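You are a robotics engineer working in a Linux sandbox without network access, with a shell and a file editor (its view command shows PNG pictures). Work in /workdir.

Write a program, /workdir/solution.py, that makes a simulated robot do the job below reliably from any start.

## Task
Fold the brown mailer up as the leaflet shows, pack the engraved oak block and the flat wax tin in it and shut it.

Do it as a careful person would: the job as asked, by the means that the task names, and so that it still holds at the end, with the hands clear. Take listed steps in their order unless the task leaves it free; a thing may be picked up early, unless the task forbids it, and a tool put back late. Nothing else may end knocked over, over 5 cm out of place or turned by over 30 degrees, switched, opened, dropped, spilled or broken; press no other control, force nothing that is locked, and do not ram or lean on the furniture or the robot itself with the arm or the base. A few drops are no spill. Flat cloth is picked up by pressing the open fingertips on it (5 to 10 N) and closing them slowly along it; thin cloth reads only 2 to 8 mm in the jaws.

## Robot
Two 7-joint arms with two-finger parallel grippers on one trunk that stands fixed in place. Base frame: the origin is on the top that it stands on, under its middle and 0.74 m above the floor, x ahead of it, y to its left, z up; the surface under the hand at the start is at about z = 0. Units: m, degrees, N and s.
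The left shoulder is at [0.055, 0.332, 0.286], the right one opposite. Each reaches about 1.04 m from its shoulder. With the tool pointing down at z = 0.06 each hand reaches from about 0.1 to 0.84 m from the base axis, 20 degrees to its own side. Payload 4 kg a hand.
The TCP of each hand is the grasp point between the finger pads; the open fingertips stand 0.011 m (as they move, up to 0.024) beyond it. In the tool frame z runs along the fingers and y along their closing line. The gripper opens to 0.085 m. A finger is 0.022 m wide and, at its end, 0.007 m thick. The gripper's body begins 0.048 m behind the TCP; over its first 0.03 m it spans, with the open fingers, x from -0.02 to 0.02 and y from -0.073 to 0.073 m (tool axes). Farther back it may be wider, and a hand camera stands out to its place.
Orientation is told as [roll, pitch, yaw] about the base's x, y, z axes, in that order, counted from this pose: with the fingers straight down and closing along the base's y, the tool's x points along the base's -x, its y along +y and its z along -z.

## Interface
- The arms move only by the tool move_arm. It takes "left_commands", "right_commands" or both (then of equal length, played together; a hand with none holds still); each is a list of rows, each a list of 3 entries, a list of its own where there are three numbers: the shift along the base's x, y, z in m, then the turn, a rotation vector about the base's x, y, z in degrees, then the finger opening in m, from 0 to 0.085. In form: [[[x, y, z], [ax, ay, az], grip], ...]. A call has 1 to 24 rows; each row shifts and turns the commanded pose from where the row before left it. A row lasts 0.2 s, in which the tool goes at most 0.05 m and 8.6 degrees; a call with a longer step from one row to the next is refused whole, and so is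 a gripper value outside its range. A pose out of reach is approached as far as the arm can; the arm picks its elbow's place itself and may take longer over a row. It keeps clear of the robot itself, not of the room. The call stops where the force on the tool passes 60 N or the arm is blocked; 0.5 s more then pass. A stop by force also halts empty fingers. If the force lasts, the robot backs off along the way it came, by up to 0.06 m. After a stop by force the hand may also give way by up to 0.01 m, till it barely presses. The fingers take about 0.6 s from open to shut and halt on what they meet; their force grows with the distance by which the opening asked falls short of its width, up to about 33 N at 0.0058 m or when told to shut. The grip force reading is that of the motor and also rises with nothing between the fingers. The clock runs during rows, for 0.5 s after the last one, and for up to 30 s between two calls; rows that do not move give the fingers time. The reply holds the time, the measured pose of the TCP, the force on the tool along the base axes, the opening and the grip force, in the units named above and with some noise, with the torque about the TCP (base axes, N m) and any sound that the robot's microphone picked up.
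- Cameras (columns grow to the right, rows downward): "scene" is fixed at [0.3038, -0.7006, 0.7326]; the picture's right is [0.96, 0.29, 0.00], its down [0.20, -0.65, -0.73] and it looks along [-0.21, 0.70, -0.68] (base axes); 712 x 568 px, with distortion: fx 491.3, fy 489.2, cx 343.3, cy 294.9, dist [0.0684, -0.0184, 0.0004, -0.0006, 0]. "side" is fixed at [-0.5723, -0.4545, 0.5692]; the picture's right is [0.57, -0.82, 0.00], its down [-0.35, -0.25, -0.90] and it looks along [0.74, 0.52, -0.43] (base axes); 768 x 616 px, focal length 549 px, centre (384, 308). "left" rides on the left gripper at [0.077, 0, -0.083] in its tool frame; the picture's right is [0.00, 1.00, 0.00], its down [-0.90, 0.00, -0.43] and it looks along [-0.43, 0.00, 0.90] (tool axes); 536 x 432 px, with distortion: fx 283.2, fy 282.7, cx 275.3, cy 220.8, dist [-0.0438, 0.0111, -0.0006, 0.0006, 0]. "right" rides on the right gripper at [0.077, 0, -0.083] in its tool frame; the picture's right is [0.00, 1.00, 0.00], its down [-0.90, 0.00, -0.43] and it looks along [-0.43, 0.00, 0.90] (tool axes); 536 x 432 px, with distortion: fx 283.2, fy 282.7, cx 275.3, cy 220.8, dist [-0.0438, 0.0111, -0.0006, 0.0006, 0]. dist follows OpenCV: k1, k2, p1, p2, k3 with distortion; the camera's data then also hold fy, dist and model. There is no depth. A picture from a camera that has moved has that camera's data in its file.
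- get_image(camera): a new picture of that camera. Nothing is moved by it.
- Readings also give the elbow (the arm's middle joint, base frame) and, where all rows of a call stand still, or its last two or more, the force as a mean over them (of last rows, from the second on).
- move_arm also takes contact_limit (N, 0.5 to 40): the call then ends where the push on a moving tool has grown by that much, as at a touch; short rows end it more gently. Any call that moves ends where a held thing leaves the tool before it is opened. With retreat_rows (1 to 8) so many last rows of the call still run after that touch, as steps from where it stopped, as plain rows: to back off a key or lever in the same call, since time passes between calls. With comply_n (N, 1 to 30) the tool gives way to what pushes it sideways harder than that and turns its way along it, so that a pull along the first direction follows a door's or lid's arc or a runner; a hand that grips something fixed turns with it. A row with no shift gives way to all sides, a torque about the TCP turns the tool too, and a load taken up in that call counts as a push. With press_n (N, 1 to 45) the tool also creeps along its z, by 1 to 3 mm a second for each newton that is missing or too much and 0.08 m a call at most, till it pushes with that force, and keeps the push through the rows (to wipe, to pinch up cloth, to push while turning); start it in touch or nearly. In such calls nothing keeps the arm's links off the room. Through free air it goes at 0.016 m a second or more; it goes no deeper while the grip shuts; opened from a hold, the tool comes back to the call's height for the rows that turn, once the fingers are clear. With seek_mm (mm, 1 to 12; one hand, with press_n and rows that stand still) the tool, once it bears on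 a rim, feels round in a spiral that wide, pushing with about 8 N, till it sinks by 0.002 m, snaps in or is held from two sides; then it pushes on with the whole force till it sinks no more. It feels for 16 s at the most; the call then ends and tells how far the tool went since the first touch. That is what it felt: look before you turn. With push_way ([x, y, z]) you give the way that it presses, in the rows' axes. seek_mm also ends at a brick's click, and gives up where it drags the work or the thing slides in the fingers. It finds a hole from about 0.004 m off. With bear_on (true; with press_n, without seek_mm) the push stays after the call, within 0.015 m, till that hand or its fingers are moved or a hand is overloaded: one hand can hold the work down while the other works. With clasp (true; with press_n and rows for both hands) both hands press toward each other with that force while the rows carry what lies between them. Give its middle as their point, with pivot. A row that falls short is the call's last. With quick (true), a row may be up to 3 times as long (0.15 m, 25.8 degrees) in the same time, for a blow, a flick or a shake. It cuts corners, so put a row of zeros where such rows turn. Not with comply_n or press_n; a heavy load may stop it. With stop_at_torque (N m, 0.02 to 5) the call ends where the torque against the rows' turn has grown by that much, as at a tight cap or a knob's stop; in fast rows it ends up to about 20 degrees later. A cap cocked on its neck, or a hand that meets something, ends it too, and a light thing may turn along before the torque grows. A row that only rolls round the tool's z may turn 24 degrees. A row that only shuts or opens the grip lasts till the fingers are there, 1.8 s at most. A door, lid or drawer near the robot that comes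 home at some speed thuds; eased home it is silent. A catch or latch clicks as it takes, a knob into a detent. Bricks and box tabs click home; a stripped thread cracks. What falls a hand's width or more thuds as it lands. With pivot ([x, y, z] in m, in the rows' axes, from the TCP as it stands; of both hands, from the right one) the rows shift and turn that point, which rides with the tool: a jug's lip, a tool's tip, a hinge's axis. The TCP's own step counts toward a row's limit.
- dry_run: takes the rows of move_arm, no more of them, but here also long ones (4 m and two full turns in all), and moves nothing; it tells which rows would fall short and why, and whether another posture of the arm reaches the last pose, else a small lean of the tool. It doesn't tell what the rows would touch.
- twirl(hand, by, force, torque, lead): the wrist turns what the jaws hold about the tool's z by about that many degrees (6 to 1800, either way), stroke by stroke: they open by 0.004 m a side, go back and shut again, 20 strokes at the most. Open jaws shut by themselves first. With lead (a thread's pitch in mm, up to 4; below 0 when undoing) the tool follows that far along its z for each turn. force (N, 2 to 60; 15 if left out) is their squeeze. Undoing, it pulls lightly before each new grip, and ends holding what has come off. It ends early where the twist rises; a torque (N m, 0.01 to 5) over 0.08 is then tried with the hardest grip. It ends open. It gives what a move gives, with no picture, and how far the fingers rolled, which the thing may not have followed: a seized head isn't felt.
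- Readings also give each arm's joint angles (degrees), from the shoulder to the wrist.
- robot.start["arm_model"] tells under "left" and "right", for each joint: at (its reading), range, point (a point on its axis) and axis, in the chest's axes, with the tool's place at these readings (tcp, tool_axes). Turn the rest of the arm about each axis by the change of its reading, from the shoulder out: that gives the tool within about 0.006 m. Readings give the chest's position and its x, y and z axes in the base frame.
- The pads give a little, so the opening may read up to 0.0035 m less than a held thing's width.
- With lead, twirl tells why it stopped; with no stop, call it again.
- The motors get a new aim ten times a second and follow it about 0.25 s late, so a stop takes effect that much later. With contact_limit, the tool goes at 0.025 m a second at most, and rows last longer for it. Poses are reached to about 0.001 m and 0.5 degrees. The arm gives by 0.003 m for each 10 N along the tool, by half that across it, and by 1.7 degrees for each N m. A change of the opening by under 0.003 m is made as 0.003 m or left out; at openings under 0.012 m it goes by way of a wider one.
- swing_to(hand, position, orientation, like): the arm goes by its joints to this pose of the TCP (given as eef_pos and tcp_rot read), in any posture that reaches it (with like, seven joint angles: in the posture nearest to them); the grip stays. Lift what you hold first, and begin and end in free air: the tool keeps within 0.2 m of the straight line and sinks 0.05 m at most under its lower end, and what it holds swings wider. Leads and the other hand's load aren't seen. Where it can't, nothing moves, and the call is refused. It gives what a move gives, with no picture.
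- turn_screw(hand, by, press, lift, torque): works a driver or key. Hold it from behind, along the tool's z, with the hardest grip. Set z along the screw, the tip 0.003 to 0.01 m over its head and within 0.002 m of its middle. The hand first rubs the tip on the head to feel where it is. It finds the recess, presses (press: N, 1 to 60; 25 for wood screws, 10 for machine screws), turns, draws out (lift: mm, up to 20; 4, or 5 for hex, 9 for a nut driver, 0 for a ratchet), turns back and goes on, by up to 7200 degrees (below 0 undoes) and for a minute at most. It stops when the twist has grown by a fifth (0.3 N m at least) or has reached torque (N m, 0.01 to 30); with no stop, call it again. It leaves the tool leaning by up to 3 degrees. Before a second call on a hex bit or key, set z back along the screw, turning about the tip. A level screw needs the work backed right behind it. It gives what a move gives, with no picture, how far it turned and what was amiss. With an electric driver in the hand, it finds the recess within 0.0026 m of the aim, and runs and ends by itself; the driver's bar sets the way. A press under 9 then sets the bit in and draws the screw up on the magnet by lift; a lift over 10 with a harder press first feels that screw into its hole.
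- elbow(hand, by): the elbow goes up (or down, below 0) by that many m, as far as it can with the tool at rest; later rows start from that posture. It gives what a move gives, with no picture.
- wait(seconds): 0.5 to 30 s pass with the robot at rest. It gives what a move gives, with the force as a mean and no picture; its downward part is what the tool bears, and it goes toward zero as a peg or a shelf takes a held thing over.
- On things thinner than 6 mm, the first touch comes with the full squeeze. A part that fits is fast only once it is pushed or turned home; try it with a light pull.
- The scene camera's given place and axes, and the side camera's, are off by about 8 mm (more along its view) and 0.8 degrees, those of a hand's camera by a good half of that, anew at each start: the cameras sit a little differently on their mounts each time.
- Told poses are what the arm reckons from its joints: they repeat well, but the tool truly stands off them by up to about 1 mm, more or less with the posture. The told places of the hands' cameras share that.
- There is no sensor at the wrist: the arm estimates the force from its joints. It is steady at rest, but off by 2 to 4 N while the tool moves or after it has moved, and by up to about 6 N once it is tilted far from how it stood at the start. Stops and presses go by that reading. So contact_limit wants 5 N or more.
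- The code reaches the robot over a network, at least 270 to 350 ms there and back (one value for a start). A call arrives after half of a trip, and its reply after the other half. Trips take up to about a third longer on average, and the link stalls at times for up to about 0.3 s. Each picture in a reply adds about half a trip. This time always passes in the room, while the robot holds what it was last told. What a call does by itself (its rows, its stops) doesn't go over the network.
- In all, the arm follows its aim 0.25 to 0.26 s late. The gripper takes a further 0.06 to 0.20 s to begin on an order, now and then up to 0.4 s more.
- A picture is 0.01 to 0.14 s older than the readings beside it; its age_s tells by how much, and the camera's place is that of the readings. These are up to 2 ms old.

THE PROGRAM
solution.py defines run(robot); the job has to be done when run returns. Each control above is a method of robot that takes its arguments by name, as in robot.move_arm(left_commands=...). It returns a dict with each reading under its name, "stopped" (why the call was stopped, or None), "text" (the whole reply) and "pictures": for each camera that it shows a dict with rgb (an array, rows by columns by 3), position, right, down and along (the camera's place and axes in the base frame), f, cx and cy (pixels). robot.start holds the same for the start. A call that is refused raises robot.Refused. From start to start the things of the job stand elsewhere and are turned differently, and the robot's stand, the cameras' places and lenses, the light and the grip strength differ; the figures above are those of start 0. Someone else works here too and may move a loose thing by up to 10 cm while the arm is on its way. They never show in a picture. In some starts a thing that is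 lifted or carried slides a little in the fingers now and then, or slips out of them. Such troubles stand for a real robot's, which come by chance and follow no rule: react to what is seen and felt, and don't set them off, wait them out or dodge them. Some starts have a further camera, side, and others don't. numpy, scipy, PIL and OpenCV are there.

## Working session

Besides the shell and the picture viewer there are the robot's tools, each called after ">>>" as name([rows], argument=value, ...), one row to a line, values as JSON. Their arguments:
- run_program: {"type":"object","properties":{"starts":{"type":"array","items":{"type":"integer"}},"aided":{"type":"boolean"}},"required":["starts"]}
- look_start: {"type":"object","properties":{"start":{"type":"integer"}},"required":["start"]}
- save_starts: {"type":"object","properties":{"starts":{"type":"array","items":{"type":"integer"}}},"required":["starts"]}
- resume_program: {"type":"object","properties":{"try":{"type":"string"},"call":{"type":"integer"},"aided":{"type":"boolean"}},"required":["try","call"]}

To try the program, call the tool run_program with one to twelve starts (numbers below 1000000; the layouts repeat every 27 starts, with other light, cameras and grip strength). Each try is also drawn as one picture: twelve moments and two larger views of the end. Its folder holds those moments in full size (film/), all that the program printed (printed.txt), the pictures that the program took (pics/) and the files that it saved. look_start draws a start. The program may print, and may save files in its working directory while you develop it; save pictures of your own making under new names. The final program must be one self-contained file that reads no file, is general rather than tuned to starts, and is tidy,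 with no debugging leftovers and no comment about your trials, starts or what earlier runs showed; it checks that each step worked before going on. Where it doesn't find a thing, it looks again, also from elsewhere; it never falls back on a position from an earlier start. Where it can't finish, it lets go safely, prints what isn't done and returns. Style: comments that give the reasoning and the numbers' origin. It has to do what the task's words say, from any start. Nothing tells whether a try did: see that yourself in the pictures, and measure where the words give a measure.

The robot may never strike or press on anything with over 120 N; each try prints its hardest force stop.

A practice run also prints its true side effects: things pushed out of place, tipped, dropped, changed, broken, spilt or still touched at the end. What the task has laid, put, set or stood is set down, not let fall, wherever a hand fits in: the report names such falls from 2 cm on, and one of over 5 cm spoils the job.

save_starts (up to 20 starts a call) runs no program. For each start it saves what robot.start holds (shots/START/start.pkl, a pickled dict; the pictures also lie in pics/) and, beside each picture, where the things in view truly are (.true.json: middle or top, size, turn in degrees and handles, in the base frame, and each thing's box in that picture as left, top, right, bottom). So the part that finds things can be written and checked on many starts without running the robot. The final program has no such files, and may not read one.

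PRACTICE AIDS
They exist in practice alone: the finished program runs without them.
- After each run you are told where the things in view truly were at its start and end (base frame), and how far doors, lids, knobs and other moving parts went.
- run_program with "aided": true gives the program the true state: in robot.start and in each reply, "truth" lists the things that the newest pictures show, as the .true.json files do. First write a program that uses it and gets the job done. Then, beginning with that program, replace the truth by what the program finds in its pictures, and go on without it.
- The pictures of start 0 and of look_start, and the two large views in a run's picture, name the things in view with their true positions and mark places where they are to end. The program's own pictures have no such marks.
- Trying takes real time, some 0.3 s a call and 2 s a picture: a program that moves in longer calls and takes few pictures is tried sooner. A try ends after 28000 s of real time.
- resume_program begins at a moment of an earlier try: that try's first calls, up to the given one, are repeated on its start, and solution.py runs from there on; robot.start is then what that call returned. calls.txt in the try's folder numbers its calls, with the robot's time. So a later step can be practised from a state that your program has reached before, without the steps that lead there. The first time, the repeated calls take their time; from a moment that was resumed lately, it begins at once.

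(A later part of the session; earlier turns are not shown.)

```bash
cd /workdir && cat final/e_job.py | head -430
```

```text
# ---------------------------------------------------------------- the job

def placed(box, keys, side=1):
    """Keys in the mailer's frame, each a pose or (pose, opening), as keys for that side's hand."""
    return [(box @ key[0].on_side(side), key[1]) if isinstance(key, tuple) else box @ key.on_side(side)
            for key in keys]


def angles_of(panel, angles):
    return [{panel: angle} for angle in angles]


def apart(one, other):
    """How far two places differ: mm, with a degree as the 2 mm it makes at the mailer's side."""
    return np.linalg.norm((one.p - other.p)[:2]) + 2 * abs(wrap(one.yaw - other.yaw))


class Job:
    def __init__(self, robot):
        self.arms = Arms(robot)
        self.eyes = Eyes(self.arms)
        self.box = None      # the mailer's place
        self.angles = {}     # its folds
        self.loose = []      # the raised panels that nothing holds at their angle
        self.items = {}      # where the block and the tin lie on the table; None for one that is lost
        self.table = None    # the plan's cells that are table, with nothing else on it
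        self.holder = self.grip = None   # the hand that pinches the front wall, and its pose on the mailer
        self.troubles = 0    # in the present step
        self.doubts = []     # the angles that its trouble may have left panels at, as choices for `look`

    # ------------------------------------------------------------ looking

    def shape(self):
        return mailer_shape(self.box, self.angles)

    def rest(self, *hands, off=None):
        """Lifts hands to where they see the mailer and leave the other hand room over it, or over `off`."""
        work = off or self.box or Frame()
        for hand in hands or SIDE:
            side = SIDE[hand]
            watch = WATCH.shifted(0, np.clip(side * work.p[1] - 20, 0, 220), 0).on_side(side)
            if np.linalg.norm(self.arms.at[hand].p - watch.p) > 25:
                self.arms.travel(hand, watch, 85)

    def look(self, *hands, expect=None, choices=(), views=None):
        """Measures the mailer anew. With `expect`, it is trouble if it is not where it was.

        Each of the `choices` lists sets of angles that some panels may have."""
        views = views or [self.eyes.view(hand) for hand in hands or SIDE]
        before, believed = self.box, self.angles
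        self.choose(views, choices, believed)
        self.box, self.angles = self.eyes.follow_mailer(views, self.box, self.angles, self.loose)
        if expect and apart(before, self.box) > expect:
            raise Trouble('the mailer has moved')
        if self.holder:
            # The pads tell the wall's plane better than a picture does. Along it, it may have slid.
            self.check_pinch()
            held = self.arms.at[self.holder] @ self.grip.inverse()
            slid = held.inverse()(self.box.p)[1]
            self.box, self.grip = flat(*held((0, slid, 0))[:2], held.yaw), self.grip.shifted(0, -slid, 0)
        self.choose(views, choices, believed)

    def choose(self, views, choices, believed):
        """Takes the angles with which the silhouette suits the pictures best.

        A panel seen nearly edge-on says little, so each degree off the belief counts as 3 pixels."""
        def cost(option):
            return (misfit(views, mailer_shape(self.box, {**self.angles, **option}))
                    + 3 * sum(abs(angle - believed.get(name, 0)) for name, angle in option.items()))

        for options in choices:
            self.angles = {**self.angles, **min(options, key=cost)}

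    def approach(self, hand, hover, side=1, choices=()):
        """Goes over the work and looks once more, since things may be moved while the arm travels."""
        self.arms.travel(hand, eased(hand, self.box @ hover.on_side(side)), 85)
        other = OTHER[hand]
        self.look(hand, *[other] * int(self.arms.at[other].p[2] > 100), expect=20, choices=choices)

    def survey(self, lookouts):
        self.arms.play({hand: [(Frame(at.R, (min(at.p[0], 470), at.p[1], 360)), 85)]   # up, and within reach
                        for hand, at in self.arms.at.items()})
        views = []
        for lookout in lookouts:
            for hand, side in SIDE.items():
                self.arms.swing(hand, lookout.on_side(side))
            views += [self.eyes.view(hand) for hand in SIDE]
        return views

    def find_things(self):
        views = self.survey(LOOKOUTS)
        self.eyes.learn_table(views)
        self.box = self.eyes.find_blank(views) or self.eyes.find_blank(views + self.survey(MORE_LOOKOUTS))
        if not self.box:
            raise Trouble('the mailer is not in sight')
        self.items = {name: self.eyes.find_item(name, views, self.shape()) for name in ITEM_WIDTH}
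        things = self.shape() + [part for name in self.items for part in item_shape(name, self.place_of(name))]
        self.table = (merged(views)['bare'] > 0.5) | grown(footprint(things), 4)

    def place_of(self, name):
        """Where an item lies. One that is lost is looked for, from other places too."""
        views = []
        for lookouts in (LOOKOUTS, MORE_LOOKOUTS):
            if not self.items[name]:
                views += self.survey(lookouts)
                self.items[name] = self.eyes.find_item(name, views, self.shape())
        if not self.items[name]:
            raise Trouble(f'the {name} is not in sight')
        return self.items[name]

    # ------------------------------------------------------------ holding and moving the mailer

    def work(self, hand, keys, side=1, **options):
        return self.arms.move(hand, *placed(self.box, keys, side), **options)

    def both(self, keys, **options):
        return self.arms.play({hand: placed(self.box, keys, side) for hand, side in SIDE.items()}, **options)

    def hold_down(self, hand, press):
        """Shut fingers on the base; 11 mm past the touch the arm's give makes about 25 N."""
        self.approach(hand, press.shifted(0, 0, 130))
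        self.work(hand, [(press.shifted(0, 0, 130), 0), press.shifted(0, 0, 12)])
        if not self.arms.lower(hand, 20):
            raise Trouble('felt nothing to press on')
        self.arms.move(hand, self.arms.at[hand].shifted(0, 0, -11), step=5)

    def pinch(self, hand, grip):
        """Takes the front wall. It leans out by up to 20 degrees, so the fingers start further out."""
        self.let_go()
        self.rest(OTHER[hand])
        self.approach(hand, grip.shifted(-7, 0, 130))
        self.work(hand, [(grip.shifted(-8, 0, 0).at_height(100), 55)])
        if not self.work(hand, [grip.shifted(-5, 0, 35), grip], contact_limit=12):
            raise Trouble('the fingers met something on their way over the front wall')
        self.arms.grip(hand, 0)
        self.holder, self.grip = hand, grip
        self.angles['front'] = 90
        self.check_pinch()

    def check_flap(self, hands, what):
        """The pads give, so one layer of card reads a little less than its 3 mm; empty fingers read 0."""
        if not all(1.2 < self.arms.width(hand) < 2 * CARD for hand in hands):
            raise Trouble(f'{what} is not between the fingers')

    def check_pinch(self):
        self.check_flap([self.holder], 'the front wall')

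    def carry(self, *places):
        self.arms.move(self.holder, *[place @ self.grip for place in places], step=15)
        self.box = places[-1]
        self.check_pinch()

    def let_go(self):
        if self.holder:
            hand, self.holder = self.holder, None
            self.arms.grip(hand, 40)
            self.work(hand, [self.grip.shifted(-4, 0, 0).at_height(110)])
            self.rest(hand)

    def bring(self, stand):
        """Takes the mailer to a stand by its front wall, with a new pinch where the wrist runs out.

        The stands leave about 16 mm of reach to spare."""
        for _ in range(4):
            if apart(self.box, stand) < 16:
                return
            self.let_go()
            way = clear_way(self.box, stand)
            hand, grip, reach = plan_pinch(way, 5 if len(self.items) == 2 else 35)   # over what is packed
            if reach < 2:
                break
            self.pinch(hand, grip)
            self.carry(*way[1:reach])
            self.let_go()
            self.look()
        if apart(self.box, stand) > 16:
            raise Trouble('could not bring the mailer to where it can be worked on')

    def leave_at(self, stand):
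        if self.holder:
            self.rest(OTHER[self.holder], off=stand)
            self.carry(*clear_way(self.box, stand)[1:])
            self.let_go()
        self.bring(stand)

    def hold_at(self, hand, grip, stand):
        """Ends with that pinch at that stand."""
        if self.holder != hand or not np.allclose(self.grip.p, grip.p, atol=15):
            way = clear_way(self.box, stand)[:-2]   # the stands themselves are chosen to be just in reach
            if pinch_reach(hand, grip, way) < len(way):
                self.leave_at(stand)
            self.pinch(hand, grip)
        self.carry(*clear_way(self.box, stand)[1:])

    def cramped(self):
        """Whether the blank's front wall lies flat and too near the trunk to be raised there."""
        if self.angles.get('front', 0) > 20 or abs(self.box.yaw) > 90:
            return False
        # The way of its cut edge, and that of each ear's end till the wall leans in.
        corners = self.box([(-25, -148, 40), (-112, -145, 15), (-112, 145, 15), (-25, 148, 40)])
        swept = np.vstack([beads(start, end, 16) for start, end in zip(corners, corners[1:])])
        return gap(swept, TRUNK) < 0 or not plan_front(self.box)

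    def draw_blank(self):
        """Slides the flat blank from under the mast, a finger in each notch between ear and wing.

        Fingers that only press on the card slip on it as easily as it slips on the table."""
        way = straight_way(self.box, FRONT_STAND)

        def finger(hand, place, u, v, z):
            tip = eased(hand, place @ pose(u, v, z, 0, 0, 180 * (hand == 'right')).on_side(SIDE[hand]))
            return tip.shifted(0, 0, abs(tip.R[2, :2]) @ PAD)

        def fingers(*keys, step=15):
            self.arms.play({hand: [(finger(hand, *key), 0) for key in keys] for hand in SIDE}, step)

        for hand in SIDE:
            self.arms.travel(hand, finger(hand, self.box, 146, 152, 130), 85)
        self.look(expect=20)
        fingers((self.box, 146, 152, 130), (self.box, 146, 152, 12), step=30)
        fingers((self.box, 146, 152, -2), (self.box, 138.3, 133, -2), step=6)
        fingers(*[(place, 138.3, 133, -2) for place in way[1:]], step=8)
        self.box = FRONT_STAND
        fingers((self.box, 143, 145, -1), (self.box, 143, 145, 100))
        self.rest()
        self.look()

    # ------------------------------------------------------------ the block and the tin

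    def bench(self):
        """The cells that the blank and the fingers round it will pass over."""
        if self.loose == ['lid']:   # it is a box by now
            return grown(footprint(self.shape()), 70 / CELL)
        places = [side_stand(side, x, y) for side in (1, -1) for x, y in ((168, 38), (232, 66))]
        shapes = [mailer_shape(place, {'front': 76, 'back': 76}) for place in places]
        if 'back' not in self.angles:
            start = self.box
            if self.cramped():
                shapes += [mailer_shape(place, {}) for place in straight_way(start, FRONT_STAND)]
                start = FRONT_STAND
            shapes += [mailer_shape(place, {'front': 76}) for place in clear_way(start, BACK_STAND)]
        return grown(footprint(sum(shapes, [])), 28 / CELL)

    def obstacles(self, name):
        """For each hand, what it has to keep off while it moves this item."""
        raised = edge_points([part for panel, part in zip(PANELS, self.shape())
                              if panel.endswith(('lid', 'tuck', 'wing'))])[::3]
        balls = [TRUNK, fence(self.table), np.c_[raised, np.zeros(len(raised))][raised[:, 2] > 30]]
        balls += [beads(place((-25 * (other == 'block'), 0, 0)), place((25 * (other == 'block'), 0, 0)), 28)
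                  for other, place in self.items.items() if other != name and place]
        return {hand: np.vstack(balls + [self.arms.balls(OTHER[hand]) + (0, 0, 0, ARM_GAP)]) for hand in SIDE}

    def park(self, name):
        """Sets an item down on bare table off the bench, if possible where it can be taken from straight above."""
        place = self.place_of(name)
        others = [part for other, at in self.items.items() if other != name and at for part in item_shape(other, at)]
        taken = self.bench() | grown(footprint(others), 30 / CELL)   # with room for the fingers
        free = ndimage.binary_closing(self.table, iterations=2) & ~taken
        room = cv2.distanceTransform(np.uint8(free), cv2.DIST_L2, 5) * CELL
        spots = PLAN_CORNER + 7 * CELL * np.argwhere(room[::7, ::7] > ITEM_RADIUS[name] + 12)

        def awkwardness(spot):
            upright = any(all(feasible(hand, pose(*spot, 3, 0, 0, camera), 85) for camera in (0, 90 * side))
                          for hand, side in SIDE.items())
            return np.linalg.norm(spot - place.p[:2]) + 2000 * (not upright)

        goals = [(spot, range(0, 360, 45)) for spot in sorted(spots[(spots[:, 0] > -60) & (spots[:, 0] < 290)],
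                                                              key=awkwardness)]
        set_down = self.transfer(name, goals, (0, 10, -10, 20, -20, 30, -30, 40, -40), into=None)
        if not set_down:
            raise Trouble(f'found no place for the {name} that a hand can take it to')
        self.items[name] = set_down

    def transfer(self, name, goals, leans, into):
        """Picks an item up and sets it down at one of the goals. Returns its new place, or None if
        no hand can do that."""
        arms = self.arms
        for _ in range(3):
            place = self.place_of(name)
            self.rest(off=place)
            plan = plan_transfer(name, place, goals, leans, self.obstacles(name), into, self.troubles)
            if not plan:
                return None
            hand, grasp, keys, end = plan
            arms.travel(hand, grasp.backed(ITEM_HOVER), 85)
            seen = self.items[name] = self.eyes.find_item(name, [self.eyes.view(hand)], self.shape())
            if seen:   # either end of the block will do, and the tin is round
                seen = flat(*seen.p[:2], place.yaw + (name == 'block') * wrap(2 * (seen.yaw - place.yaw)) / 2)
                if apart(seen, place) < 25:
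                    break
        else:
            raise Trouble(f'the {name} is not where it was seen')
        goal = end @ grasp.inverse() @ place
        grasp = seen @ place.inverse() @ grasp
        arms.move(hand, grasp.backed(45))
        if not arms.move(hand, grasp, contact_limit=10):
            raise Trouble(f'the fingers met something on their way down to the {name}')
        arms.grip(hand, 0)
        self.items[name] = None

        def check_grasp():
            if abs(arms.width(hand) - ITEM_WIDTH[name]) > 6:   # the pads give by up to 3.5
                raise Trouble(f'the {name} is not in the fingers')

        def set_down(tip, shove=(0, 0, 0)):
            arms.move(hand, tip.at_height(arms.at[hand].p[2]))
            low = tip.shifted(0, 0, 12)
            arms.move(hand, low, low.shifted(*shove), tip.shifted(*shove).shifted(0, 0, -4), step=5, contact_limit=8)
            check_grasp()
            return arms.at[hand].p[2] < tip.p[2] + 12

        def release():
            arms.grip(hand, ITEM_WIDTH[name] + 7)
            arms.move(hand, arms.at[hand].backed(ITEM_HOVER))

        check_grasp()
        try:
            arms.move(hand, *keys)
            check_grasp()
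            if into:
                self.look(OTHER[hand])
                end = self.box @ into.inverse() @ end
            # The block is shoved up to the back wall, 10 mm off, or the tuck would come down on it.
            shove = self.box.R[:, 0] * (12 if into and name == 'block' else 0)
            if (into and apart(self.box, into) > 30) or not set_down(end, shove):
                raise Trouble(f'the {name} did not go into its place')
        except Trouble:   # if it is still held, it is taken back the way it came
            check_grasp()
            reached = np.argmin([np.linalg.norm((key.p - arms.at[hand].p)[:2]) for key in keys])
            arms.move(hand, *keys[reached::-1])
            set_down(grasp)
            release()
            self.items[name] = seen
            raise
        release()
        self.rest()
        return goal

    def clear_bench(self):
        for name in self.items:
            if (footprint(item_shape(name, self.place_of(name))) & self.bench()).any():
                self.park(name)

    def pack(self, name):
        """The item counts as packed if it was still in the fingers when they felt the box's floor."""
        self.leave_at(BOX_STAND)
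        (u, v), cameras = BERTHS[name]
        for _ in range(2):
            goals = [(self.box((u, v, 0))[:2], [self.box.yaw + camera for camera in cameras])]
            if self.transfer(name, goals, (0, 6, -6), into=self.box):
                del self.items[name]
                return
            self.park(name)   # it lies where it can only be taken at a slant
        raise Trouble(f'no hand can take the {name} into the mailer')

    # ------------------------------------------------------------ the folds

    def feel_edge(self, hand, bite):
        """The pictures may be 5 mm off. So the finger edges up to the card till it pushes with 7 N,
        which is 2 mm short of a good bite, and the mailer is taken to lie accordingly."""
        idle = self.arms.force(hand)
        for shift in range(-9, 4, 2):
            self.work(hand, [bite.shifted(shift, 0, 0)], step=5)
            if (idle - self.arms.force(hand)) @ self.box.R[:, 0] > 7:
                break
        self.box = self.box @ flat(shift + 2, 0)

    def raise_front(self):
        """Pushed to 133 degrees, the wall springs back to about 76."""
        self.clear_bench()
        self.rest()
        if self.angles.get('front', 0) > 55:   # enough for the pinch that follows
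            return
        for _ in range(3):
            if self.cramped():
                self.draw_blank()
        plan = plan_front(self.box)
        if not plan:
            raise Trouble('the hands cannot get at the front wall')
        holder, press, lifter, (first, second, push) = plan
        self.hold_down(holder, press)
        outside = first[0].shifted(-15, 0, 0)
        self.approach(lifter, outside.shifted(0, 0, 130))
        self.work(lifter, [(outside.shifted(0, 0, 130), 0), outside.at_height(12)])
        self.work(lifter, [outside], step=5)
        self.feel_edge(lifter, first[0])
        self.angles['front'], self.loose = 45, ['front']
        for stroke in (first, second + push):
            self.work(lifter, stroke, step=7)
            self.arms.wait(3)
        away = Frame(push[-1].R, (-100, push[-1].p[1], 54))
        self.work(lifter, [away, away.at_height(130)])
        self.rest(lifter)
        self.work(holder, [press.shifted(0, 0, 100)])
        self.rest()
        self.angles['front'] = 76
        self.look(choices=[angles_of('front', range(0, 100, 5))])
        if self.angles['front'] < 60:
            raise Trouble('the front wall did not stay up')

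    def lift_lid(self):
        """Takes the tuck's edge up by friction, as at the front wall. That leaves the edge a little
        off the table, so that the finger can then go deeper and sweep it over."""
        outside = lid_edge(0, 258, 0)
        self.approach('left', outside.at_height(130))
        self.work('left', [(outside.at_height(130), 0), outside.at_height(10)])
        # Where the lid hangs over the table's edge, the finger can go below it.
        self.arms.lower('left', 24)
        under = 2.5 - self.arms.at['left'].p[2]
        self.work('left', [lid_edge(0, 256, under), lid_edge(0, 244, under)], step=5)
        self.work('left', [lid_edge(angle, radius, under + 0.5 * (angle > 2)) for angle, radius in (
            (1, 244), (2, 244), (5, 244), (10, 243.3), (15, 242.3), (20, 240.7), (24, 239.3), (28, 238))], step=12)
        self.work('left', [lid_edge(*key) for key in ((20, 245, 3), (12, 252, 3), (6, 262, 3))], step=20)

    def sweep_lid(self):
        """Folds the lid over to about 115 degrees, from where it springs back to about 55."""
        end = folded(self.angles)['tuck']((TUCK_HINGE + 62, 0, 0))
        keys = [key for key in LID_SWEEP if key.p[2] > end[2] - 40]
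        self.work('left', [keys[0].shifted(max(0, end[0] + 25 - keys[0].p[0]), 0, 0)] + keys, step=22)
        self.work('left', LID_SWEEP[-2:-6:-1] + [pose(300, BACK_LINE, 150)], step=30)
        self.rest('left')
        self.choose([self.eyes.view('left')], [angles_of('lid', range(0, 90, 4))], {'lid': 55})
        self.loose = ['front', 'lid']

    def pinch_flap(self, grips, reach, what):
        """Slides open fingers `reach` mm along standing flaps and shuts them. `grips` are by hand."""
        for hand, grip in grips.items():
            self.arms.travel(hand, grip.backed(reach), 70)
        if not self.arms.play({hand: [grip] for hand, grip in grips.items()}, contact_limit=8):
            raise Trouble(f'the fingers met something on their way over {what}')
```

```bash
cd /workdir && cat final/e_job.py | tail -n +431
```

```text
        self.arms.play({hand: [(grip, 0)] for hand, grip in grips.items()})
        self.check_flap(grips, what)

    def look_at_back(self):
        """The back wall, the lid and the tuck, which the sweep may have creased a little."""
        self.look('left', choices=[[{'back': back, 'lid': slope - back, 'tuck': tuck} for tuck in (0, 15)
                                    for back in (0, 15, 30, *range(40, 96, 4)) for slope in range(24, 104, 6)]])

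    def raise_back(self):
        """A push on the lid only bends the lid's own hinge. But a pinched wing fixes the lid, and
        the back wall then has to follow like a crank."""
        self.clear_bench()
        back = self.angles.get('back', 0)
        self.hold_at('right', pinch_at(BACK_LINE, 90), back_stand(back))
        if back + self.angles.get('lid', 0) < 12:
            self.lift_lid()
            self.sweep_lid()
        elif back + self.angles['lid'] < 40:
            self.arms.travel('left', self.box @ pose(325, BACK_LINE, 240), 0)
            self.sweep_lid()
        slope = back + self.angles['lid']
        if slope < 40:
            raise Trouble('the lid did not come up')
        self.pinch_flap({'left': self.box @ crank_grip(back, slope)}, 130, 'the wing')
        self.angles['back'], self.loose = 45, ['front', 'back', 'lid']
        if back < 20:
            # At small angles the pull would tip the base up rather than fold the crease. So for the
            # first 60 degrees the holder spreads its fingers and bears on the base with the inner one.
            spread = self.grip.shifted(36, 0, 0).at_height(CARD - shortfall(80) - 6)
            self.work('right', [(self.grip, 30), (spread.at_height(self.grip.p[2]), 80)], step=15)
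            self.work('right', [spread], step=5)
            up_and_back = (*np.linspace(back, 60, 7)[1:], 48, 38, 30)
            self.work('left', [crank_grip(angle, slope) for angle in up_and_back], step=10)
            self.work('right', [spread.at_height(self.grip.p[2]), (self.grip, 30)], step=15)
            self.arms.grip('right', 0)
            self.check_pinch()
            back = 30
        # The holder shifts the mailer as the lid comes up, so that the other hand stays within reach.
        angles = np.linspace(back, 143, 10)[1:]
        self.arms.play({'left': [back_stand(angle) @ crank_grip(angle, np.interp(angle, (back, 120), (slope, 90)))
                                 for angle in angles],
                        'right': [back_stand(angle) @ self.grip for angle in angles]}, step=12)
        self.box = FOLD_STAND
        self.arms.wait(3)
        self.work('left', [crank_grip(*fold) for fold in ((128, 90), (112, 90), (96, 88), (82, 82))], step=15)
        self.arms.grip('left', 40)
        self.arms.move('left', self.arms.at['left'].backed(125))
        self.angles.update(back=72, lid=0)
        self.rest('left')
        self.look_at_back()
        if self.angles['back'] < 50:
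            raise Trouble('the back wall did not stay up')

    def crease_back(self):
        """The lid's weight pulls the back wall out by 10 degrees, so it is folded as far as it goes.

        The leaning hand pushes on the wall itself. The lid meets the holder and is bent back, out of
        the way of the next steps; the ears meet the flat side panels and are bent back too."""
        self.hold_at('right', pinch_at(BACK_LINE, 90), BACK_STAND)
        self.look('left', expect=20)
        u, _, z = folded(self.angles)['tuck']((TUCK_HINGE + 62, 0, 0))
        # The hand leans more than the lid does, or the tuck's edge would catch on the wrist.
        inward = [pose(u, BACK_LINE, z, lean, 0, 0) for u, z, lean in (
            (u + 75, z + 30, 5), (u + 70, z - 60, 14), (u / 2 + 110, z / 2 - 45, 30), (135, 36, 42))]
        arc = [behind('back', {'back': angle}, (HALF_DEPTH + 56, BACK_LINE),
                      aim(np.interp(angle, (70, 110), (42, 35)), 0, 0)) for angle in (*range(63, 164, 10), 169, 175)]
        self.arms.travel('left', self.box @ inward[0], 0)
        self.work('left', inward[1:], step=25)
        # The ears give way only slowly, so the last degrees are taken with pauses.
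        for keys in (arc[:-2], arc[-2:-1], arc[-1:]):
            self.work('left', keys, step=10)
            self.arms.wait(3)
        self.work('right', [Frame(aim(8, 0, 90), self.grip.p)])
        self.arms.wait(7)
        self.work('right', [self.grip])
        self.work('left', arc[-2:2:-1] + [pose(u, BACK_LINE, z, lean, 0, 0) for u, z, lean in (
            (120, 45, 36), (170, 45, 33), (235, 35, 20), (280, 45, 5), (285, 150, 0))], step=20)
        self.angles.update({'back': 84, 'lid': -42, 'left back ear': -38, 'right back ear': -38})
        self.rest('left')
        self.look_at_back()
        if self.angles['back'] < 65 or self.angles['lid'] > -10:
            raise Trouble('the back wall was not folded all the way')

    def side_look(self, hand, *choices):
        self.approach(hand, pose(-12, 135, 185, 0, 0, 90), SIDE[hand], choices)

    def hold_for(self, hand, x, y):
        """The other hand takes the front wall, well away from the side where this one is to work."""
        side = SIDE[hand]
        self.hold_at(OTHER[hand], pinch_at(-45, -90).on_side(side), side_stand(side, x, y))

    def fold_ears(self, hand):
        """Each ear is held at 145 degrees, so that it springs back to nearly square."""
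        arms, side = self.arms, SIDE[hand]
        self.hold_for(hand, 205, 54)
        self.side_look(hand)
        arms.grip(hand, 0)
        start = eased(hand, self.box @ FRONT_EAR[0].on_side(side))
        arms.swing(hand, start.at_height(90))
        if not arms.move(hand, start, contact_limit=12):
            raise Trouble('the fingers met something on their way behind the front ear')
        self.work(hand, FRONT_EAR[1:], side, step=15)
        arms.wait(4)
        away = FRONT_EAR[-2:3:-1] + [pose(-15, 135, 32, 0, 0, 30), pose(-10, 140, 100, 0, 0, 30)]
        self.work(hand, away, side, step=20)
        for part, step in ((BACK_EAR[:4], 25), (BACK_EAR[4:], 15)):
            stands = [side_stand(side, *at) for at, _ in part]
            arms.play({hand: [eased(hand, stand @ key.on_side(side)) for stand, (_, key) in zip(stands, part)],
                       self.holder: [stand @ self.grip for stand in stands]}, step)
            self.box = stands[-1]
        arms.wait(4)
        away = [BACK_EAR[-2][1], BACK_EAR[-3][1], pose(0, 140, 40, 5, 15, 125), pose(-10, 150, 130, 5, 10, 100)]
        arms.move(hand, *[eased(hand, key) for key in placed(self.box, away, side)], step=20)
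        self.check_pinch()
        ears = (f'{hand} front ear', f'{hand} back ear')
        self.angles.update(dict.fromkeys(ears, 85))
        self.side_look(hand, *[angles_of(ear, (85, 5, -20, -45)) for ear in ears])
        if min(self.angles[ear] for ear in ears) < 85:
            raise Trouble('an ear did not stay in')

    def lift_side(self, hand):
        """The holder tips the mailer up, so that the fingers get under the side panel."""
        arms, side = self.arms, SIDE[hand]
        arms.grip(hand, 0)
        outside = pose(-8, 280, 12, 20, 32, 80)
        arms.swing(hand, self.box @ outside.at_height(110).on_side(side))
        self.work(hand, [outside], side)
        held = arms.at[self.holder]
        arms.move(self.holder, held.shifted(6, 0, 38), step=10)
        self.work(hand, [outside.shifted(0, -10, -3), outside.shifted(0, -37, -3)], side, step=10)
        arms.play({self.holder: [held], hand: placed(self.box, SIDE_WALL[:1], side)}, step=10)
        self.work(hand, SIDE_WALL[1:6], side, step=13)

    def seat_wall(self, hand):
        """A firm pinch brings the tabs over their slots, and 8 mm of the arm's give make the 25 N that
        click them in. Then the pads relax, and the leaning hand drives the wall home with the edge of
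        its palm, which meets the wall's top with the fingertips 15 mm up."""
        arms, side = self.arms, SIDE[hand]
        arms.clicks = 0
        for shift in (0, 2, -2):
            astride = pose(30, 100 + shift, 21, -28, 0, 0)
            self.work(hand, [(astride.shifted(0, -3, 0), 18)], side, step=8)
            self.work(hand, [(astride, 0)], side)
            self.work(hand, [astride.at_height(13)], side, step=2)
            arms.grip(hand, 9)
            self.work(hand, [astride.at_height(1)], side, step=2)
            arms.wait(2)
            if arms.clicks:
                break
        self.work(hand, [(astride.at_height(28), 40)], side, step=5)
        self.work(hand, [pose(10, 101, 90, -10, 0, 0), pose(0, 98, 130, 0, 0, 0)], side)

    def roll_wall(self, hand):
        """Rolls the side panel over the ears, from whatever stage it is at. Its tabs click into the base."""
        side, creases = SIDE[hand], [f'{hand} {name}' for name in ('outer', 'top', 'inner')]
        stages = [dict(zip(creases, angles)) for angles in ROLL_STAGES]
        self.doubts = [stages]
        self.hold_for(hand, 232, 66)
        self.side_look(hand)
        stage = ROLL_STAGES.index(tuple(self.angles.get(name, 0) for name in creases))
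        if stage < 4:
            self.lift_side(hand)
        else:
            self.arms.swing(hand, self.box @ SPRUNG_WALL[0][0].on_side(side))
            self.work(hand, SPRUNG_WALL[1:], side, step=13)
        self.angles.update(stages[-2])
        # The fingers begin up to 0.6 s after the arm, so each key gets a call of its own.
        for key in SIDE_WALL[6 + (stage >= 4):]:
            self.work(hand, [key], side, step=8)
        # The outer pad stays on the outer wall while the inner one draws the inner wall to it.
        self.work(hand, [(pose(0, 106 - opening / 2, 16, 0, 0, 0), opening) for opening in (30, 24)], side)
        self.seat_wall(hand)
        if not self.arms.clicks and stage < 6:
            raise Trouble('its tabs did not click home')
        self.angles.update({**stages[-1], f'{hand} front ear': 90, f'{hand} back ear': 90, 'front': 90, 'back': 88})
        self.loose = ['lid']

    def hold_by_the_right(self):
        """A shallow pinch, over what is packed, leaning out of the other hand's way."""
        self.hold_at('right', pinch_at(-55, 90, z=35, lean_v=-10), TUCK_STAND)

    def stand_lid(self, radius):
        """Pushes the lid 14 degrees past upright, from behind its far end; it springs back to upright."""
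        self.hold_by_the_right()
        self.rest('left')
        self.look('left')
        now = vec(self.angles['back'], min(self.angles['lid'] - 6, -10))
        keys = [pose(*folded({'back': back, 'lid': lid})['lid']((LID_HINGE + radius, 60, 0)) + (11, 0, -22))
                for back, lid in np.linspace(now, (90, 16), 8)]
        self.arms.travel('left', self.box @ keys[0].shifted(8, 0, 0).at_height(280), 0)
        self.work('left', [keys[0].shifted(8, 0, 0)] + keys, step=15)
        self.arms.wait(3)
        clear = keys[-1].shifted(radius / 3, 0, 0)
        self.work('left', [clear, clear.shifted(10, 0, 60)], step=20)
        self.rest('left')
        self.angles.update(back=88, lid=0)
        self.look('left', choices=[angles_of('lid', range(-50, 20, 3))])
        if self.angles['lid'] < -15:
            raise Trouble('the lid did not stay upright')

    def crease_wings(self):
        """Both at once, so that their pulls cancel and the box needs no holder."""
        self.leave_at(BOX_STAND)
        self.rest()
        self.look()
        # The open fingers take in 30 degrees to either side, so a second go suits flat and creased wings.
        lid, start = self.angles['lid'], 30 * any(wing in self.angles for wing in WINGS)
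        self.pinch_flap({hand: self.box @ wing_grip(lid, start).on_side(side) for hand, side in SIDE.items()},
                        125, 'a wing')
        self.angles.update(dict.fromkeys(WINGS, 60))
        self.both([wing_grip(lid * (1 - wing / 105), wing) for wing in range(start + 15, 106, 15)])
        self.arms.wait(3)
        self.check_flap(SIDE, 'a wing')
        self.both([wing_grip(0, wing) for wing in (90, 75, 62)])
        self.both([(wing_grip(0, 62), 30)])
        self.both([wing_grip(0, 62).backed(125)])
        self.rest()
        self.angles['lid'] = 0
        self.look(choices=[angles_of(wing, range(0, 90, 10)) for wing in WINGS])
        if min(self.angles[wing] for wing in WINGS) < 40:
            raise Trouble('a wing did not keep its crease')

    def crease_tuck(self):
        """The lid is drawn back as the tuck is rolled forward, so that the hand stays nearly upright."""
        self.hold_by_the_right()
        self.rest('left')
        self.look('left', expect=20)
        grip = tuck_grip(self.angles['lid'], min(20, self.angles['tuck']))
        self.pinch_flap({'left': self.box @ grip}, 75, 'the tuck')
        self.angles['tuck'] = 50
        folds = ((-20, 20), (-40, 40), (-58, 58), (-62, 75), (-62, 92), (-62, 108))
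        self.work('left', [tuck_grip(*fold) for fold in folds], step=15)
        self.arms.wait(3)
        self.check_flap(['left'], 'the tuck')
        self.work('left', [tuck_grip(-50, 86), tuck_grip(-36, 63)])
        self.arms.grip('left', 40)
        self.work('left', [tuck_grip(-36, 63).backed(55)])
        self.rest('left')
        self.angles['lid'] = -15
        self.look('left', choices=[angles_of('tuck', range(0, 90, 5))])
        if self.angles['tuck'] < 25:
            raise Trouble('the tuck did not keep its crease')

    def look_at_lid(self):
        """From 30 degrees on the wings reach down inside the side walls; above that they spring out."""
        self.rest()
        self.look(choices=[[{'lid': lid, 'tuck': tuck, **dict.fromkeys(WINGS, 88 if lid >= 30 else 60)}
                            for lid in range(90, -21, -3) for tuck in (90, 70, 50)]])

    def lower_lid(self):
        """Each hand holds a wing square to the lid and brings it down inside the side wall. There
        the wings' friction keeps the lid about half shut, if it is let back slowly."""
        self.leave_at(BOX_STAND)
        self.look_at_lid()
        lid = np.clip(self.angles['lid'] - 3, -6, 15)
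        start, opening = corner_hold(lid, 60, 8, 26, 84)
        for hand, side in SIDE.items():
            self.arms.travel(hand, self.box @ start.shifted(8, 55, 55).on_side(side), 85)
        self.look(expect=20)
        self.both([(start.shifted(*by), opening) for by in ((8, 55, 55), (4, 28, 10), (2, 4, 0))], step=15)
        self.both([corner_hold(*key) for key in (
            (lid + 3, 80, 8, 26, 84), (lid + 3, 99, 8, 26, 84), (20, 99, 8, 24, 84), (30, 99, 10, 23, 85),
            (40, 99, 12, 22, 86), (50, 99, 14, 22, 87), (65, 97, 17, 22, 91))], step=8)
        self.arms.wait(3)
        self.both([corner_hold(65, 84, 17, 22, 91)], step=8)
        self.both([corner_hold(lid, 84, 15, 22, 91) for lid in range(58, 29, -7)], step=3)
        last = corner_hold(30, 84, 15, 22, 91)[0]
        self.both([last.shifted(15, 60, 15), last.shifted(15, 80, 60)], step=20)
        self.box = self.box @ flat(-9, 0)   # the push on the lid slides the box
        self.angles.update({'lid': 42, **dict.fromkeys(WINGS, 88)})
        self.look_at_lid()
        if self.angles['lid'] < 33:
            raise Trouble('the wings did not stay inside the walls')

    def tuck_in(self):
        """One hand backs the box. The other bends the tuck under and leads it behind the front wall."""
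        if self.angles['lid'] < 33:
            self.lower_lid()
        # A jolt would let the lid slip up, so the box is not touched till a pad is over the lid.
        self.approach('left', pose(108, 20, 140, 12, 0, 0))
        self.work('left', [(pose(92, 20, 45, 15, 0, 0), 80), pose(80, 20, 40, 15, 0, 0)], step=15)
        first, opening = nose_hold(min(45, self.angles['lid'] - 3), 62, 46, 94, 4)
        self.arms.travel('right', self.box @ first.shifted(0, 0, 50), opening)
        self.work('right', [first, nose_hold(45, 70, 48, 92, 4)], step=10)
        self.work('left', [pose(69, 20, 40, 15, 0, 0)], step=3)
        keys = [nose_hold(*key) for key in (
            (46, 80, 48, 92, 4), (47, 92, 48, 90, 4), (48, 105, 47, 84, 3), (49, 118, 46, 80),
            (58, 118, 40, 78), (64, 114, 34, 78), (70, 108, 26, 80), (75, 104, 17, 84))]
        self.work('right', keys, step=10)
        last, opening = keys[-1]
        self.work('right', [(last.shifted(*(-8 * last.R[:, 1])), opening + 16)])
        self.work('right', [last.shifted(-12, 0, 30)], step=5)
        over = pose(-30, 0, 150, -10, 0, 90)
        self.work('right', [over])
        self.arms.grip('right', 0)
        self.work('right', [over.at_height(69)], step=12)
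        self.arms.wait(4)
        self.work('right', [over])
        self.work('left', [pose(95, 20, 150, 15, 0, 0)])
        self.angles.update(lid=90, tuck=90)
        self.look_at_lid()
        if self.angles['lid'] < 83 or self.angles['tuck'] < 70:
            raise Trouble('the lid did not stay shut')

    # ------------------------------------------------------------ the whole

    def back_off(self):
        """Opens the fingers, draws them back the way they point, and lifts the hands clear.

        One hand may be in the other's way, so each has two goes."""
        arms, self.holder = self.arms, None
        for hand in SIDE:
            if arms.at[hand].p[2] < LANE - 40:
                with contextlib.suppress(Trouble):
                    if arms.width(hand) > 20 and arms.opening[hand] < 1:   # an item, which is set down first
                        arms.lower(hand, arms.at[hand].p[2])
                        arms.grip(hand, arms.width(hand) + 10)
                    elif 1.2 < arms.width(hand) < 20:
                        arms.grip(hand, 35)
                    arms.move(hand, arms.at[hand].backed(90), step=20, contact_limit=25)
        for hand in (*SIDE, *SIDE):
            with contextlib.suppress(Trouble):
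                self.rest(hand)

    def take_stock(self):
        """After trouble the loose panels may have any angle, and the mailer may be out of view."""
        choices = self.doubts + [angles_of(name, range(-48 * (name == 'lid'), 97, 6)) for name in self.loose]
        try:
            self.look(choices=choices)
        except Trouble:
            views = self.survey(LOOKOUTS)
            self.rest()
            self.look(choices=choices, views=views)

    def steps(self):
        return [('find the mailer, the block and the tin', self.find_things),
                ('move the block and the tin out of the way', self.clear_bench),
                ('raise the front wall', self.raise_front),
                ('raise the back wall', self.raise_back),
                ('crease the back wall', self.crease_back),
                ('fold in the left ears', lambda: self.fold_ears('left')),
                ('fold in the right ears', lambda: self.fold_ears('right')),
                ('roll the right wall over', lambda: self.roll_wall('right')),
                ('roll the left wall over', lambda: self.roll_wall('left')),
                ('pack the block', lambda: self.pack('block')),
                ('pack the tin', lambda: self.pack('tin')),
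                ('stand the lid upright', lambda: self.stand_lid(LID + 63)),
                ('crease the wings', self.crease_wings),
                ('crease the tuck', self.crease_tuck),
                ('stand the lid upright again', lambda: self.stand_lid(LID)),
                ('lower the lid with its wings inside', self.lower_lid),
                ('tuck the lid in', self.tuck_in)]

    def attempt(self, what, step):
        """Tries a step up to six times, with a fresh look after each trouble."""
        self.doubts = []
        for self.troubles in range(6):
            try:
                if self.troubles and self.box:
                    self.take_stock()
                step()
                return True
            except Trouble as trouble:
                print(f'Trying to {what}: {trouble}.')
            self.back_off()
        return False


def run(robot):
    job = Job(robot)
    steps = job.steps()
    for index, (what, step) in enumerate(steps):
        if not job.attempt(what, step):
            print('Not done: ' + '; '.join(what for what, _ in steps[index:]) + '.')
            return
    print('The mailer is folded, packed and shut.')
```

```bash
cd /workdir && cat final/a_geo.py final/b_arms.py
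```

```text
"""Folds a die-cut mailer, packs an oak block and a wax tin in it and shuts it.

Lengths are in mm and angles in degrees. A hand's pose is that of the tip of its shut fingers.
Poses on the mailer are given in its own frame: the origin under the middle of its base, u from
the front wall toward the lid, v to the left, z up.

Creased card springs back to about 0.56 of the angle at which it was held, so every flap is folded
well past its place and held there for some seconds. The blank weighs next to nothing, so one hand
holds it while the other folds.
"""
import contextlib
import itertools
import re

import cv2
import numpy as np
from scipy import ndimage, optimize
from scipy.spatial.transform import Rotation


class Trouble(Exception):
    """A step did not go as planned."""


# ---------------------------------------------------------------- geometry

def sind(angle):
    return np.sin(np.radians(angle))


def cosd(angle):
    return np.cos(np.radians(angle))


def vec(*parts):
    return np.array(parts, float)


def unit(v):
    return np.asarray(v, float) / np.linalg.norm(v)


def bearing(v):
    return np.degrees(np.arctan2(v[1], v[0]))


def wrap(angle):
    return (angle + 180) % 360 - 180


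def turn(rotvec):
    return Rotation.from_rotvec(np.array(rotvec, float), degrees=True).as_matrix()


def turn_of(matrix):
    return Rotation.from_matrix(matrix).as_rotvec(degrees=True)


def axes(z, x):
    """The rotation with this z axis and its x axis as near to `x` as can be."""
    z = unit(z)
    x = unit(np.asarray(x, float) - z * np.dot(x, z))
    return np.array([x, np.cross(z, x), z]).T


class Frame:
    """A rotation R and a place p. Calling it maps points out of the frame."""

    def __init__(self, R=np.eye(3), p=(0, 0, 0)):
        self.R, self.p = R, np.array(p, float)

    def __call__(self, points):
        return np.asarray(points, float) @ self.R.T + self.p

    def __matmul__(self, other):
        return Frame(self.R @ other.R, self(other.p))

    def inverse(self):
        return Frame(self.R.T, -self.p @ self.R)

    def shifted(self, *by):
        return Frame(self.R, self.p + by)

    def backed(self, by):
        """Drawn back along the fingers."""
        return Frame(self.R, self.p - by * self.R[:, 2])

    def at_height(self, z):
        return Frame(self.R, (*self.p[:2], z))

    def on_side(self, side):
        """A hand pose written for the left side (1), mirrored for the right (-1)."""
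        mirror = np.diag([1., side, 1.])
        return Frame(mirror @ self.R @ mirror, mirror @ self.p)

    @property
    def yaw(self):
        return bearing(self.R[:, 0])


def flat(x, y, yaw=0):
    """The frame of a thing that lies on the table."""
    return Frame(turn([0, 0, yaw]), (x, y, 0))


def aim(lean_u=0, lean_v=0, camera=180):
    """Tool axes: the wrist leans toward +u and +v, the camera stands out toward that bearing."""
    z = -unit([np.tan(np.radians(lean_u)), np.tan(np.radians(lean_v)), 1])
    x = vec(cosd(camera), sind(camera), 0)
    x[2] = -(x @ z) / z[2]
    return axes(z, x)


def pose(u, v, z, *attitude):
    return Frame(aim(*attitude), (u, v, z))


# ---------------------------------------------------------------- the things

# The sizes of the things, measured in pictures of them.
CARD = 3.0           # thickness
HALF_DEPTH = 61.4    # from the middle of the base to the front and back creases
WALL = 67.0          # height of a wall, crease to edge
LID = 119.5          # lid, from its hinge to the tuck's crease
LID_HINGE = HALF_DEPTH + WALL
TUCK_HINGE = LID_HINGE + LID
BLOCK = (100., 52., 19.)   # length, width, height
TIN = (55., 55., 20.)


def die_cut():
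    """For each panel of the blank: its parent, a point on its crease, the way it runs from there, its outline."""
    panels = {
        'base': (None, None, None, [(-61.4, -103.2), (61.4, -103.2), (61.4, 103.2), (-61.4, 103.2)]),
        'front': ('base', (-61.4, 0), (-1, 0), [(-61.4, -100), (-61.4, 100), (-128.5, 100), (-128.5, 11),
                                                (-121, 8), (-117.5, 0), (-121, -8), (-128.5, -11),
                                                (-128.5, -100)]),
        'back': ('base', (61.4, 0), (1, 0), [(61.4, -100), (128.5, -100), (128.5, 100), (61.4, 100)]),
        'lid': ('back', (128.5, 0), (1, 0), [(128.5, -92), (248, -92), (248, 92), (128.5, 92)]),
        'tuck': ('lid', (248, 0), (1, 0), [(248, -88), (291, -88), (305, -82), (311, -68), (311, 68),
                                           (305, 82), (291, 88), (248, 88)])}
    left = (('front ear', 'front', [(-65, 100), (-65, 158.5), (-111, 158.5), (-126, 132), (-127, 100)]),
            ('back ear', 'back', [(65, 100), (127, 100), (126, 132), (111, 158.5), (65, 158.5)]),
            ('outer', 'base', [(-63, 103.2), (63, 103.2), (63, 170.2), (-63, 170.2)]),
            ('top', '{} outer', [(-60, 170.2), (60, 170.2), (60, 177), (-60, 177)]),
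            ('inner', '{} top', [(-59, 177), (59, 177), (56, 243.5), (-56, 243.5)]),
            ('wing', 'lid', [(131, 92), (243, 92), (223, 151), (185, 151), (171, 144), (155, 132), (141, 116),
                             (131, 96)]))
    for (hand, side), (name, parent, outline) in itertools.product(SIDE.items(), left):
        panels[f'{hand} {name}'] = (parent.format(hand), (0, side * outline[0][1]), (0, side),
                                    [(u, side * v) for u, v in outline])
    return panels


SIDE = {'left': 1, 'right': -1}
OTHER = {'left': 'right', 'right': 'left'}
PANELS = die_cut()
WINGS = ('left wing', 'right wing')


def folded(angles):
    """For each panel, the frame that takes its flat coordinates to where these folds put them."""
    frames = {'base': Frame()}
    for name, (parent, crease, way, _) in PANELS.items():
        if parent:
            R = turn(vec(way[1], -way[0], 0) * angles.get(name, 0))
            crease = vec(*crease, CARD / 2)
            frames[name] = frames[parent] @ Frame(R, crease - R @ crease)
    return frames


# ---------------------------------------------------------------- the arms

# The robot's measures are from its description and its arm_model.
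TIP = 24.            # the shut fingertips stand this far beyond the TCP
WRIST = 334.         # and this far from the wrist's centre
UPPER_ARM, FOREARM = 421., 314.
SHOULDER = vec(60, 330, 286)   # the left one
PAD = (11., 7.)      # a fingertip's half width and its thickness
DOWN = np.diag([-1., 1., -1.])
LANE = 310.          # travelling height: over the upright lid (251) and the leaflet (265)
NEAR, FAR = 256., 705.   # the elbow's stops keep the wrist between 254 and 735 from the shoulder
JOINT_LIMITS = vec(165, 120, 170, 170, 150, 112, 171)   # a few degrees inside the joints' ranges


def shortfall(opening):
    """How far open fingertips end short of shut ones: each swings on a 57.5 mm link."""
    return 57.5 - np.sqrt(57.5 ** 2 - (opening / 2 - 5.6) ** 2)


def from_shoulder(hand, tip):
    """The wrist as seen from the shoulder, mirrored to the left arm."""
    return tip.on_side(SIDE[hand]).backed(WRIST).p - SHOULDER


def posture(hand, tip):
    """Joint angles that reach a pose with the elbow on top."""
    wrist = from_shoulder(hand, tip)
    span = np.clip(np.linalg.norm(wrist), 200, UPPER_ARM + FOREARM - 1)

    def corner(a, b, opposite):
        return np.degrees(np.arccos((a * a + b * b - opposite ** 2) / (2 * a * b)))

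    elbow = 180 - corner(UPPER_ARM, FOREARM, span)
    lift = bearing((wrist[2], np.hypot(*wrist[:2]))) - corner(UPPER_ARM, span, FOREARM)
    forearm = turn([0, 0, bearing(wrist)]) @ turn([0, lift + elbow, 0])
    R = forearm.T @ tip.on_side(SIDE[hand]).R
    roll, bend, spin = Rotation.from_matrix(R).as_euler('ZYZ', degrees=True)
    if abs(roll) > 135:
        roll, bend, spin = wrap(roll + 180), -bend, spin + 180
    return vec(-bearing(wrist), lift, 0, elbow, roll, bend, wrap(spin - 180))


def beads(start, end, radius):
    """A rod as a row of balls (x, y, z, radius)."""
    count = 2 + int(np.linalg.norm(np.subtract(end, start)) / (0.8 * radius))
    return np.c_[np.linspace(start, end, count), np.full(count, radius)]


# The camera mast with its foot and bracket, and the columns under the two shoulders.
COLUMNS = {hand: beads((60, 330 * side, 15), (60, 330 * side, 290), 49) for hand, side in SIDE.items()}
TRUNK = np.vstack([[(0, 0, 12, 56)], beads((0, 0, 110), (-110, 0, 735), 22), *COLUMNS.values(),
                   beads((-90, 10, 102), (52, 10, 102), 21), beads((-90, -10, 102), (52, -10, 102), 21)])
ARM_GAP = 28.   # the robot keeps one arm about this far from the other
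# Behind the fingers: palm, camera, its bracket and the wrist, in the tip's frame.
PALM = np.vstack([[(0, 20, -112, 31), (0, -20, -112, 31), (55, 0, -123, 26), (78, 0, -123, 26), (-35, 0, -130, 25),
                   (57, 22, -177, 28), (57, -22, -177, 28)], beads((0, 0, -175), (0, 0, -WRIST), 47)])


def hand_balls(tip, opening):
    half, short = opening / 2, shortfall(opening)
    finger = np.array([(0, half + 4, -short - 11, 11), (0, half + 7, -short - 30, 12),
                       (0, half + 10, -short - 50, 16), (0, 0.7 * half + 27, -short - 70, 16),
                       (0, 0.3 * half + 46, -92, 16)])
    balls = np.vstack([finger, finger * (1, -1, 1, 1), PALM])
    return np.c_[tip(balls[:, :3]), balls[:, 3]]


def gap(balls, others):
    """The least distance between two sets of balls."""
    apart = np.linalg.norm(balls[:, None, :3] - others[:, :3], axis=2)
    return (apart - balls[:, 3:] - others[:, 3]).min()


def arm_balls(hand, tip, opening=0):
    """The hand and the forearm as they will stand at a pose."""
    heading, lift = posture(hand, tip)[:2]
    elbow = SHOULDER + UPPER_ARM * vec(sind(lift) * cosd(heading), -sind(lift) * sind(heading), cosd(lift))
    return np.vstack([hand_balls(tip, opening), beads(tip.backed(WRIST).p, elbow * (1, SIDE[hand], 1), 46)])


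def feasible(hand, tip, opening=0, obstacles=TRUNK):
    if not NEAR <= np.linalg.norm(from_shoulder(hand, tip)) <= FAR or (abs(posture(hand, tip)) > JOINT_LIMITS).any():
        return False
    balls = arm_balls(hand, tip, opening)
    return gap(balls, obstacles) > 5 and gap(balls, COLUMNS[OTHER[hand]]) > ARM_GAP


def eased(hand, tip):
    """The pose, leant away from the shoulder about the fingertips as far as the elbow needs."""
    while np.linalg.norm(wrist := from_shoulder(hand, tip)) < NEAR + 4:
        outward = unit(wrist[:2]) * (1, SIDE[hand])
        tip = Frame(turn([-outward[1], outward[0], 0]) @ tip.R, tip.p)
    return tip


class Arms:
    """Moves the hands to absolute poses. `at` and `opening` hold what they were last told."""

    def __init__(self, robot):
        self.robot, self.reply = robot, robot.start
        self.at = {hand: self.measured(hand) for hand in SIDE}
        self.opening = {hand: min(85, self.width(hand)) for hand in SIDE}
        self.clicks = 0

    def measured(self, hand):
        R = Rotation.from_euler('xyz', self.reply[f'{hand}_tcp_rot'], degrees=True).as_matrix() @ DOWN
        return Frame(R, vec(*self.reply[f'{hand}_eef_pos']) * 1000).backed(-TIP)

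    def width(self, hand):
        return self.reply[f'{hand}_grip_width'] * 1000

    def force(self, hand):
        return vec(*self.reply[f'{hand}_force'])

    def balls(self, hand):
        """The arm and the hand where they are now."""
        tip, elbow = self.at[hand], vec(*self.reply[f'{hand}_elbow']) * 1000
        return np.vstack([hand_balls(tip, self.opening[hand]), beads(tip.backed(WRIST).p, elbow, 46),
                          beads(elbow, SHOULDER * (1, SIDE[hand], 1), 50)])

    def call(self, control, **arguments):
        try:
            self.reply = getattr(self.robot, control)(**arguments)
        except self.robot.Refused as refusal:
            raise Trouble(f'{control} was refused: {refusal}')
        self.clicks += sum(line.count('click') for line in self.reply['text'].split('\n')
                           if line.startswith('heard'))

    def wait(self, seconds):
        self.call('wait', seconds=seconds)

    def rows_through(self, plan, step):
        """Cuts each hand's way through its keys into as many rows as the slowest hand needs.

        A row may turn by 8.6 degrees, and a call may have 24 rows."""
        rows = {hand: [(self.at[hand], self.opening[hand])] for hand in plan}
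        for keys in zip(*plan.values()):
            legs = {}
            for hand, key in zip(plan, keys):
                start, opening = rows[hand][-1]
                goal, wanted = key if isinstance(key, tuple) else (key, opening)
                legs[hand] = start, opening, turn_of(goal.R @ start.R.T), goal.p - start.p, wanted - opening
            count = 1 + int(max(max(np.linalg.norm(spin) / 8, np.linalg.norm(shift) / step)
                                for _, _, spin, shift, _ in legs.values()) - 1e-6)
            for hand, (start, opening, spin, shift, widen) in legs.items():
                rows[hand] += [(Frame(turn(spin * t) @ start.R, start.p + shift * t), opening + widen * t)
                               for t in np.arange(1, count + 1) / count]
        return {hand: way[1:] for hand, way in rows.items()}

    def play(self, plan, step=35, **options):
        """Takes the hands through their keys, each a pose or (pose, opening), `step` mm a row.

        Returns False if a touch that was asked for (contact_limit) ended the move."""
        rows = self.rows_through(plan, step)
        done, total = 0, len(next(iter(rows.values())))
        while done < total:
            commands = {}
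            for hand, way in rows.items():
                tcps = [self.at[hand].backed(TIP)] + [tip.backed(TIP) for tip, _ in way[done:done + 24]]
                commands[f'{hand}_commands'] = [
                    [list((b.p - a.p) / 1000), list(turn_of(b.R @ a.R.T)), float(np.clip(opening, 0, 85)) / 1000]
                    for a, b, (_, opening) in zip(tcps, tcps[1:], way[done:])]
            self.call('move_arm', **commands, **options)
            stopped = self.reply['stopped'] or ('out of reach' if 'out of reach' in self.reply['text'] else '')
            row = re.search(r'row (\d+)', stopped)
            done = min(total, done + (int(row[1]) if row else 24))
            for hand, way in rows.items():
                self.at[hand], self.opening[hand] = way[done - 1]
            if not stopped:
                continue
            # A stop ends the push of both hands, also of one that was holding still.
            self.at = {hand: self.measured(hand) for hand in SIDE}
            if 'left the tool' in stopped:
                # A flap that springs off the fingers is reported like this too, so the move goes
                # on. Whoever carries something checks the fingers' width.
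                rest = {hand: way[min(done, total - 1):] for hand, way in rows.items()}
                return self.play(rest, step, **options)
            if 'contact_limit' in options:
                return False
            raise Trouble(stopped)
        return True

    def move(self, hand, *keys, **options):
        return self.play({hand: keys}, **options)

    def grip(self, hand, opening):
        self.move(hand, (self.at[hand], opening))

    def swing(self, hand, tip):
        """Goes by the joints, since rows let the shoulder's joints drift toward their stops.

        Where the robot finds no such way, as right beside its other arm, it goes straight."""
        try:
            self.call('swing_to', hand=hand, position=list(tip.backed(TIP).p / 1000), like=list(posture(hand, tip)),
                      orientation=list(Rotation.from_matrix(tip.R @ DOWN).as_euler('xyz', degrees=True)))
        except Trouble:
            self.move(hand, tip)
            return
        self.at[hand] = self.measured(hand) if self.reply['stopped'] else tip
        if self.reply['stopped']:
            raise Trouble(self.reply['stopped'])

    def travel(self, hand, goal, opening):
        """Up, over and down to a pose in free air.

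        Up there the hand hangs straight, and so reaches 590 mm out from the shoulder. It is turned a
        little where the wrist's last joint would otherwise pass its stop."""
        def over(tip):
            outward = tip.p[:2] - SHOULDER[:2] * (1, SIDE[hand])
            excess = max(0, np.linalg.norm(outward) - 590)
            options = [pose(*(tip.p[:2] - excess * unit(outward)), LANE, 0, 0, tip.yaw + by) for by in (0, 15, -15)]
            return min(options, key=lambda option: max(160, abs(posture(hand, option)[6] - posture(hand, tip)[6]),
                                                       abs(posture(hand, option)[6])))

        if self.at[hand].p[2] < LANE - 40:
            self.swing(hand, over(self.at[hand]))
        if abs(opening - self.opening[hand]) > 1:
            self.grip(hand, opening)
        if goal.p[2] < LANE - 40:
            self.swing(hand, over(goal))
        self.swing(hand, goal)

    def lower(self, hand, by):
        """Goes down by so much, or till it touches something. Returns whether it did.

        7 N is clear of the 2 to 4 N by which the force reading is off in a move."""
        return not self.move(hand, self.at[hand].shifted(0, 0, -by), step=5, contact_limit=7)
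```

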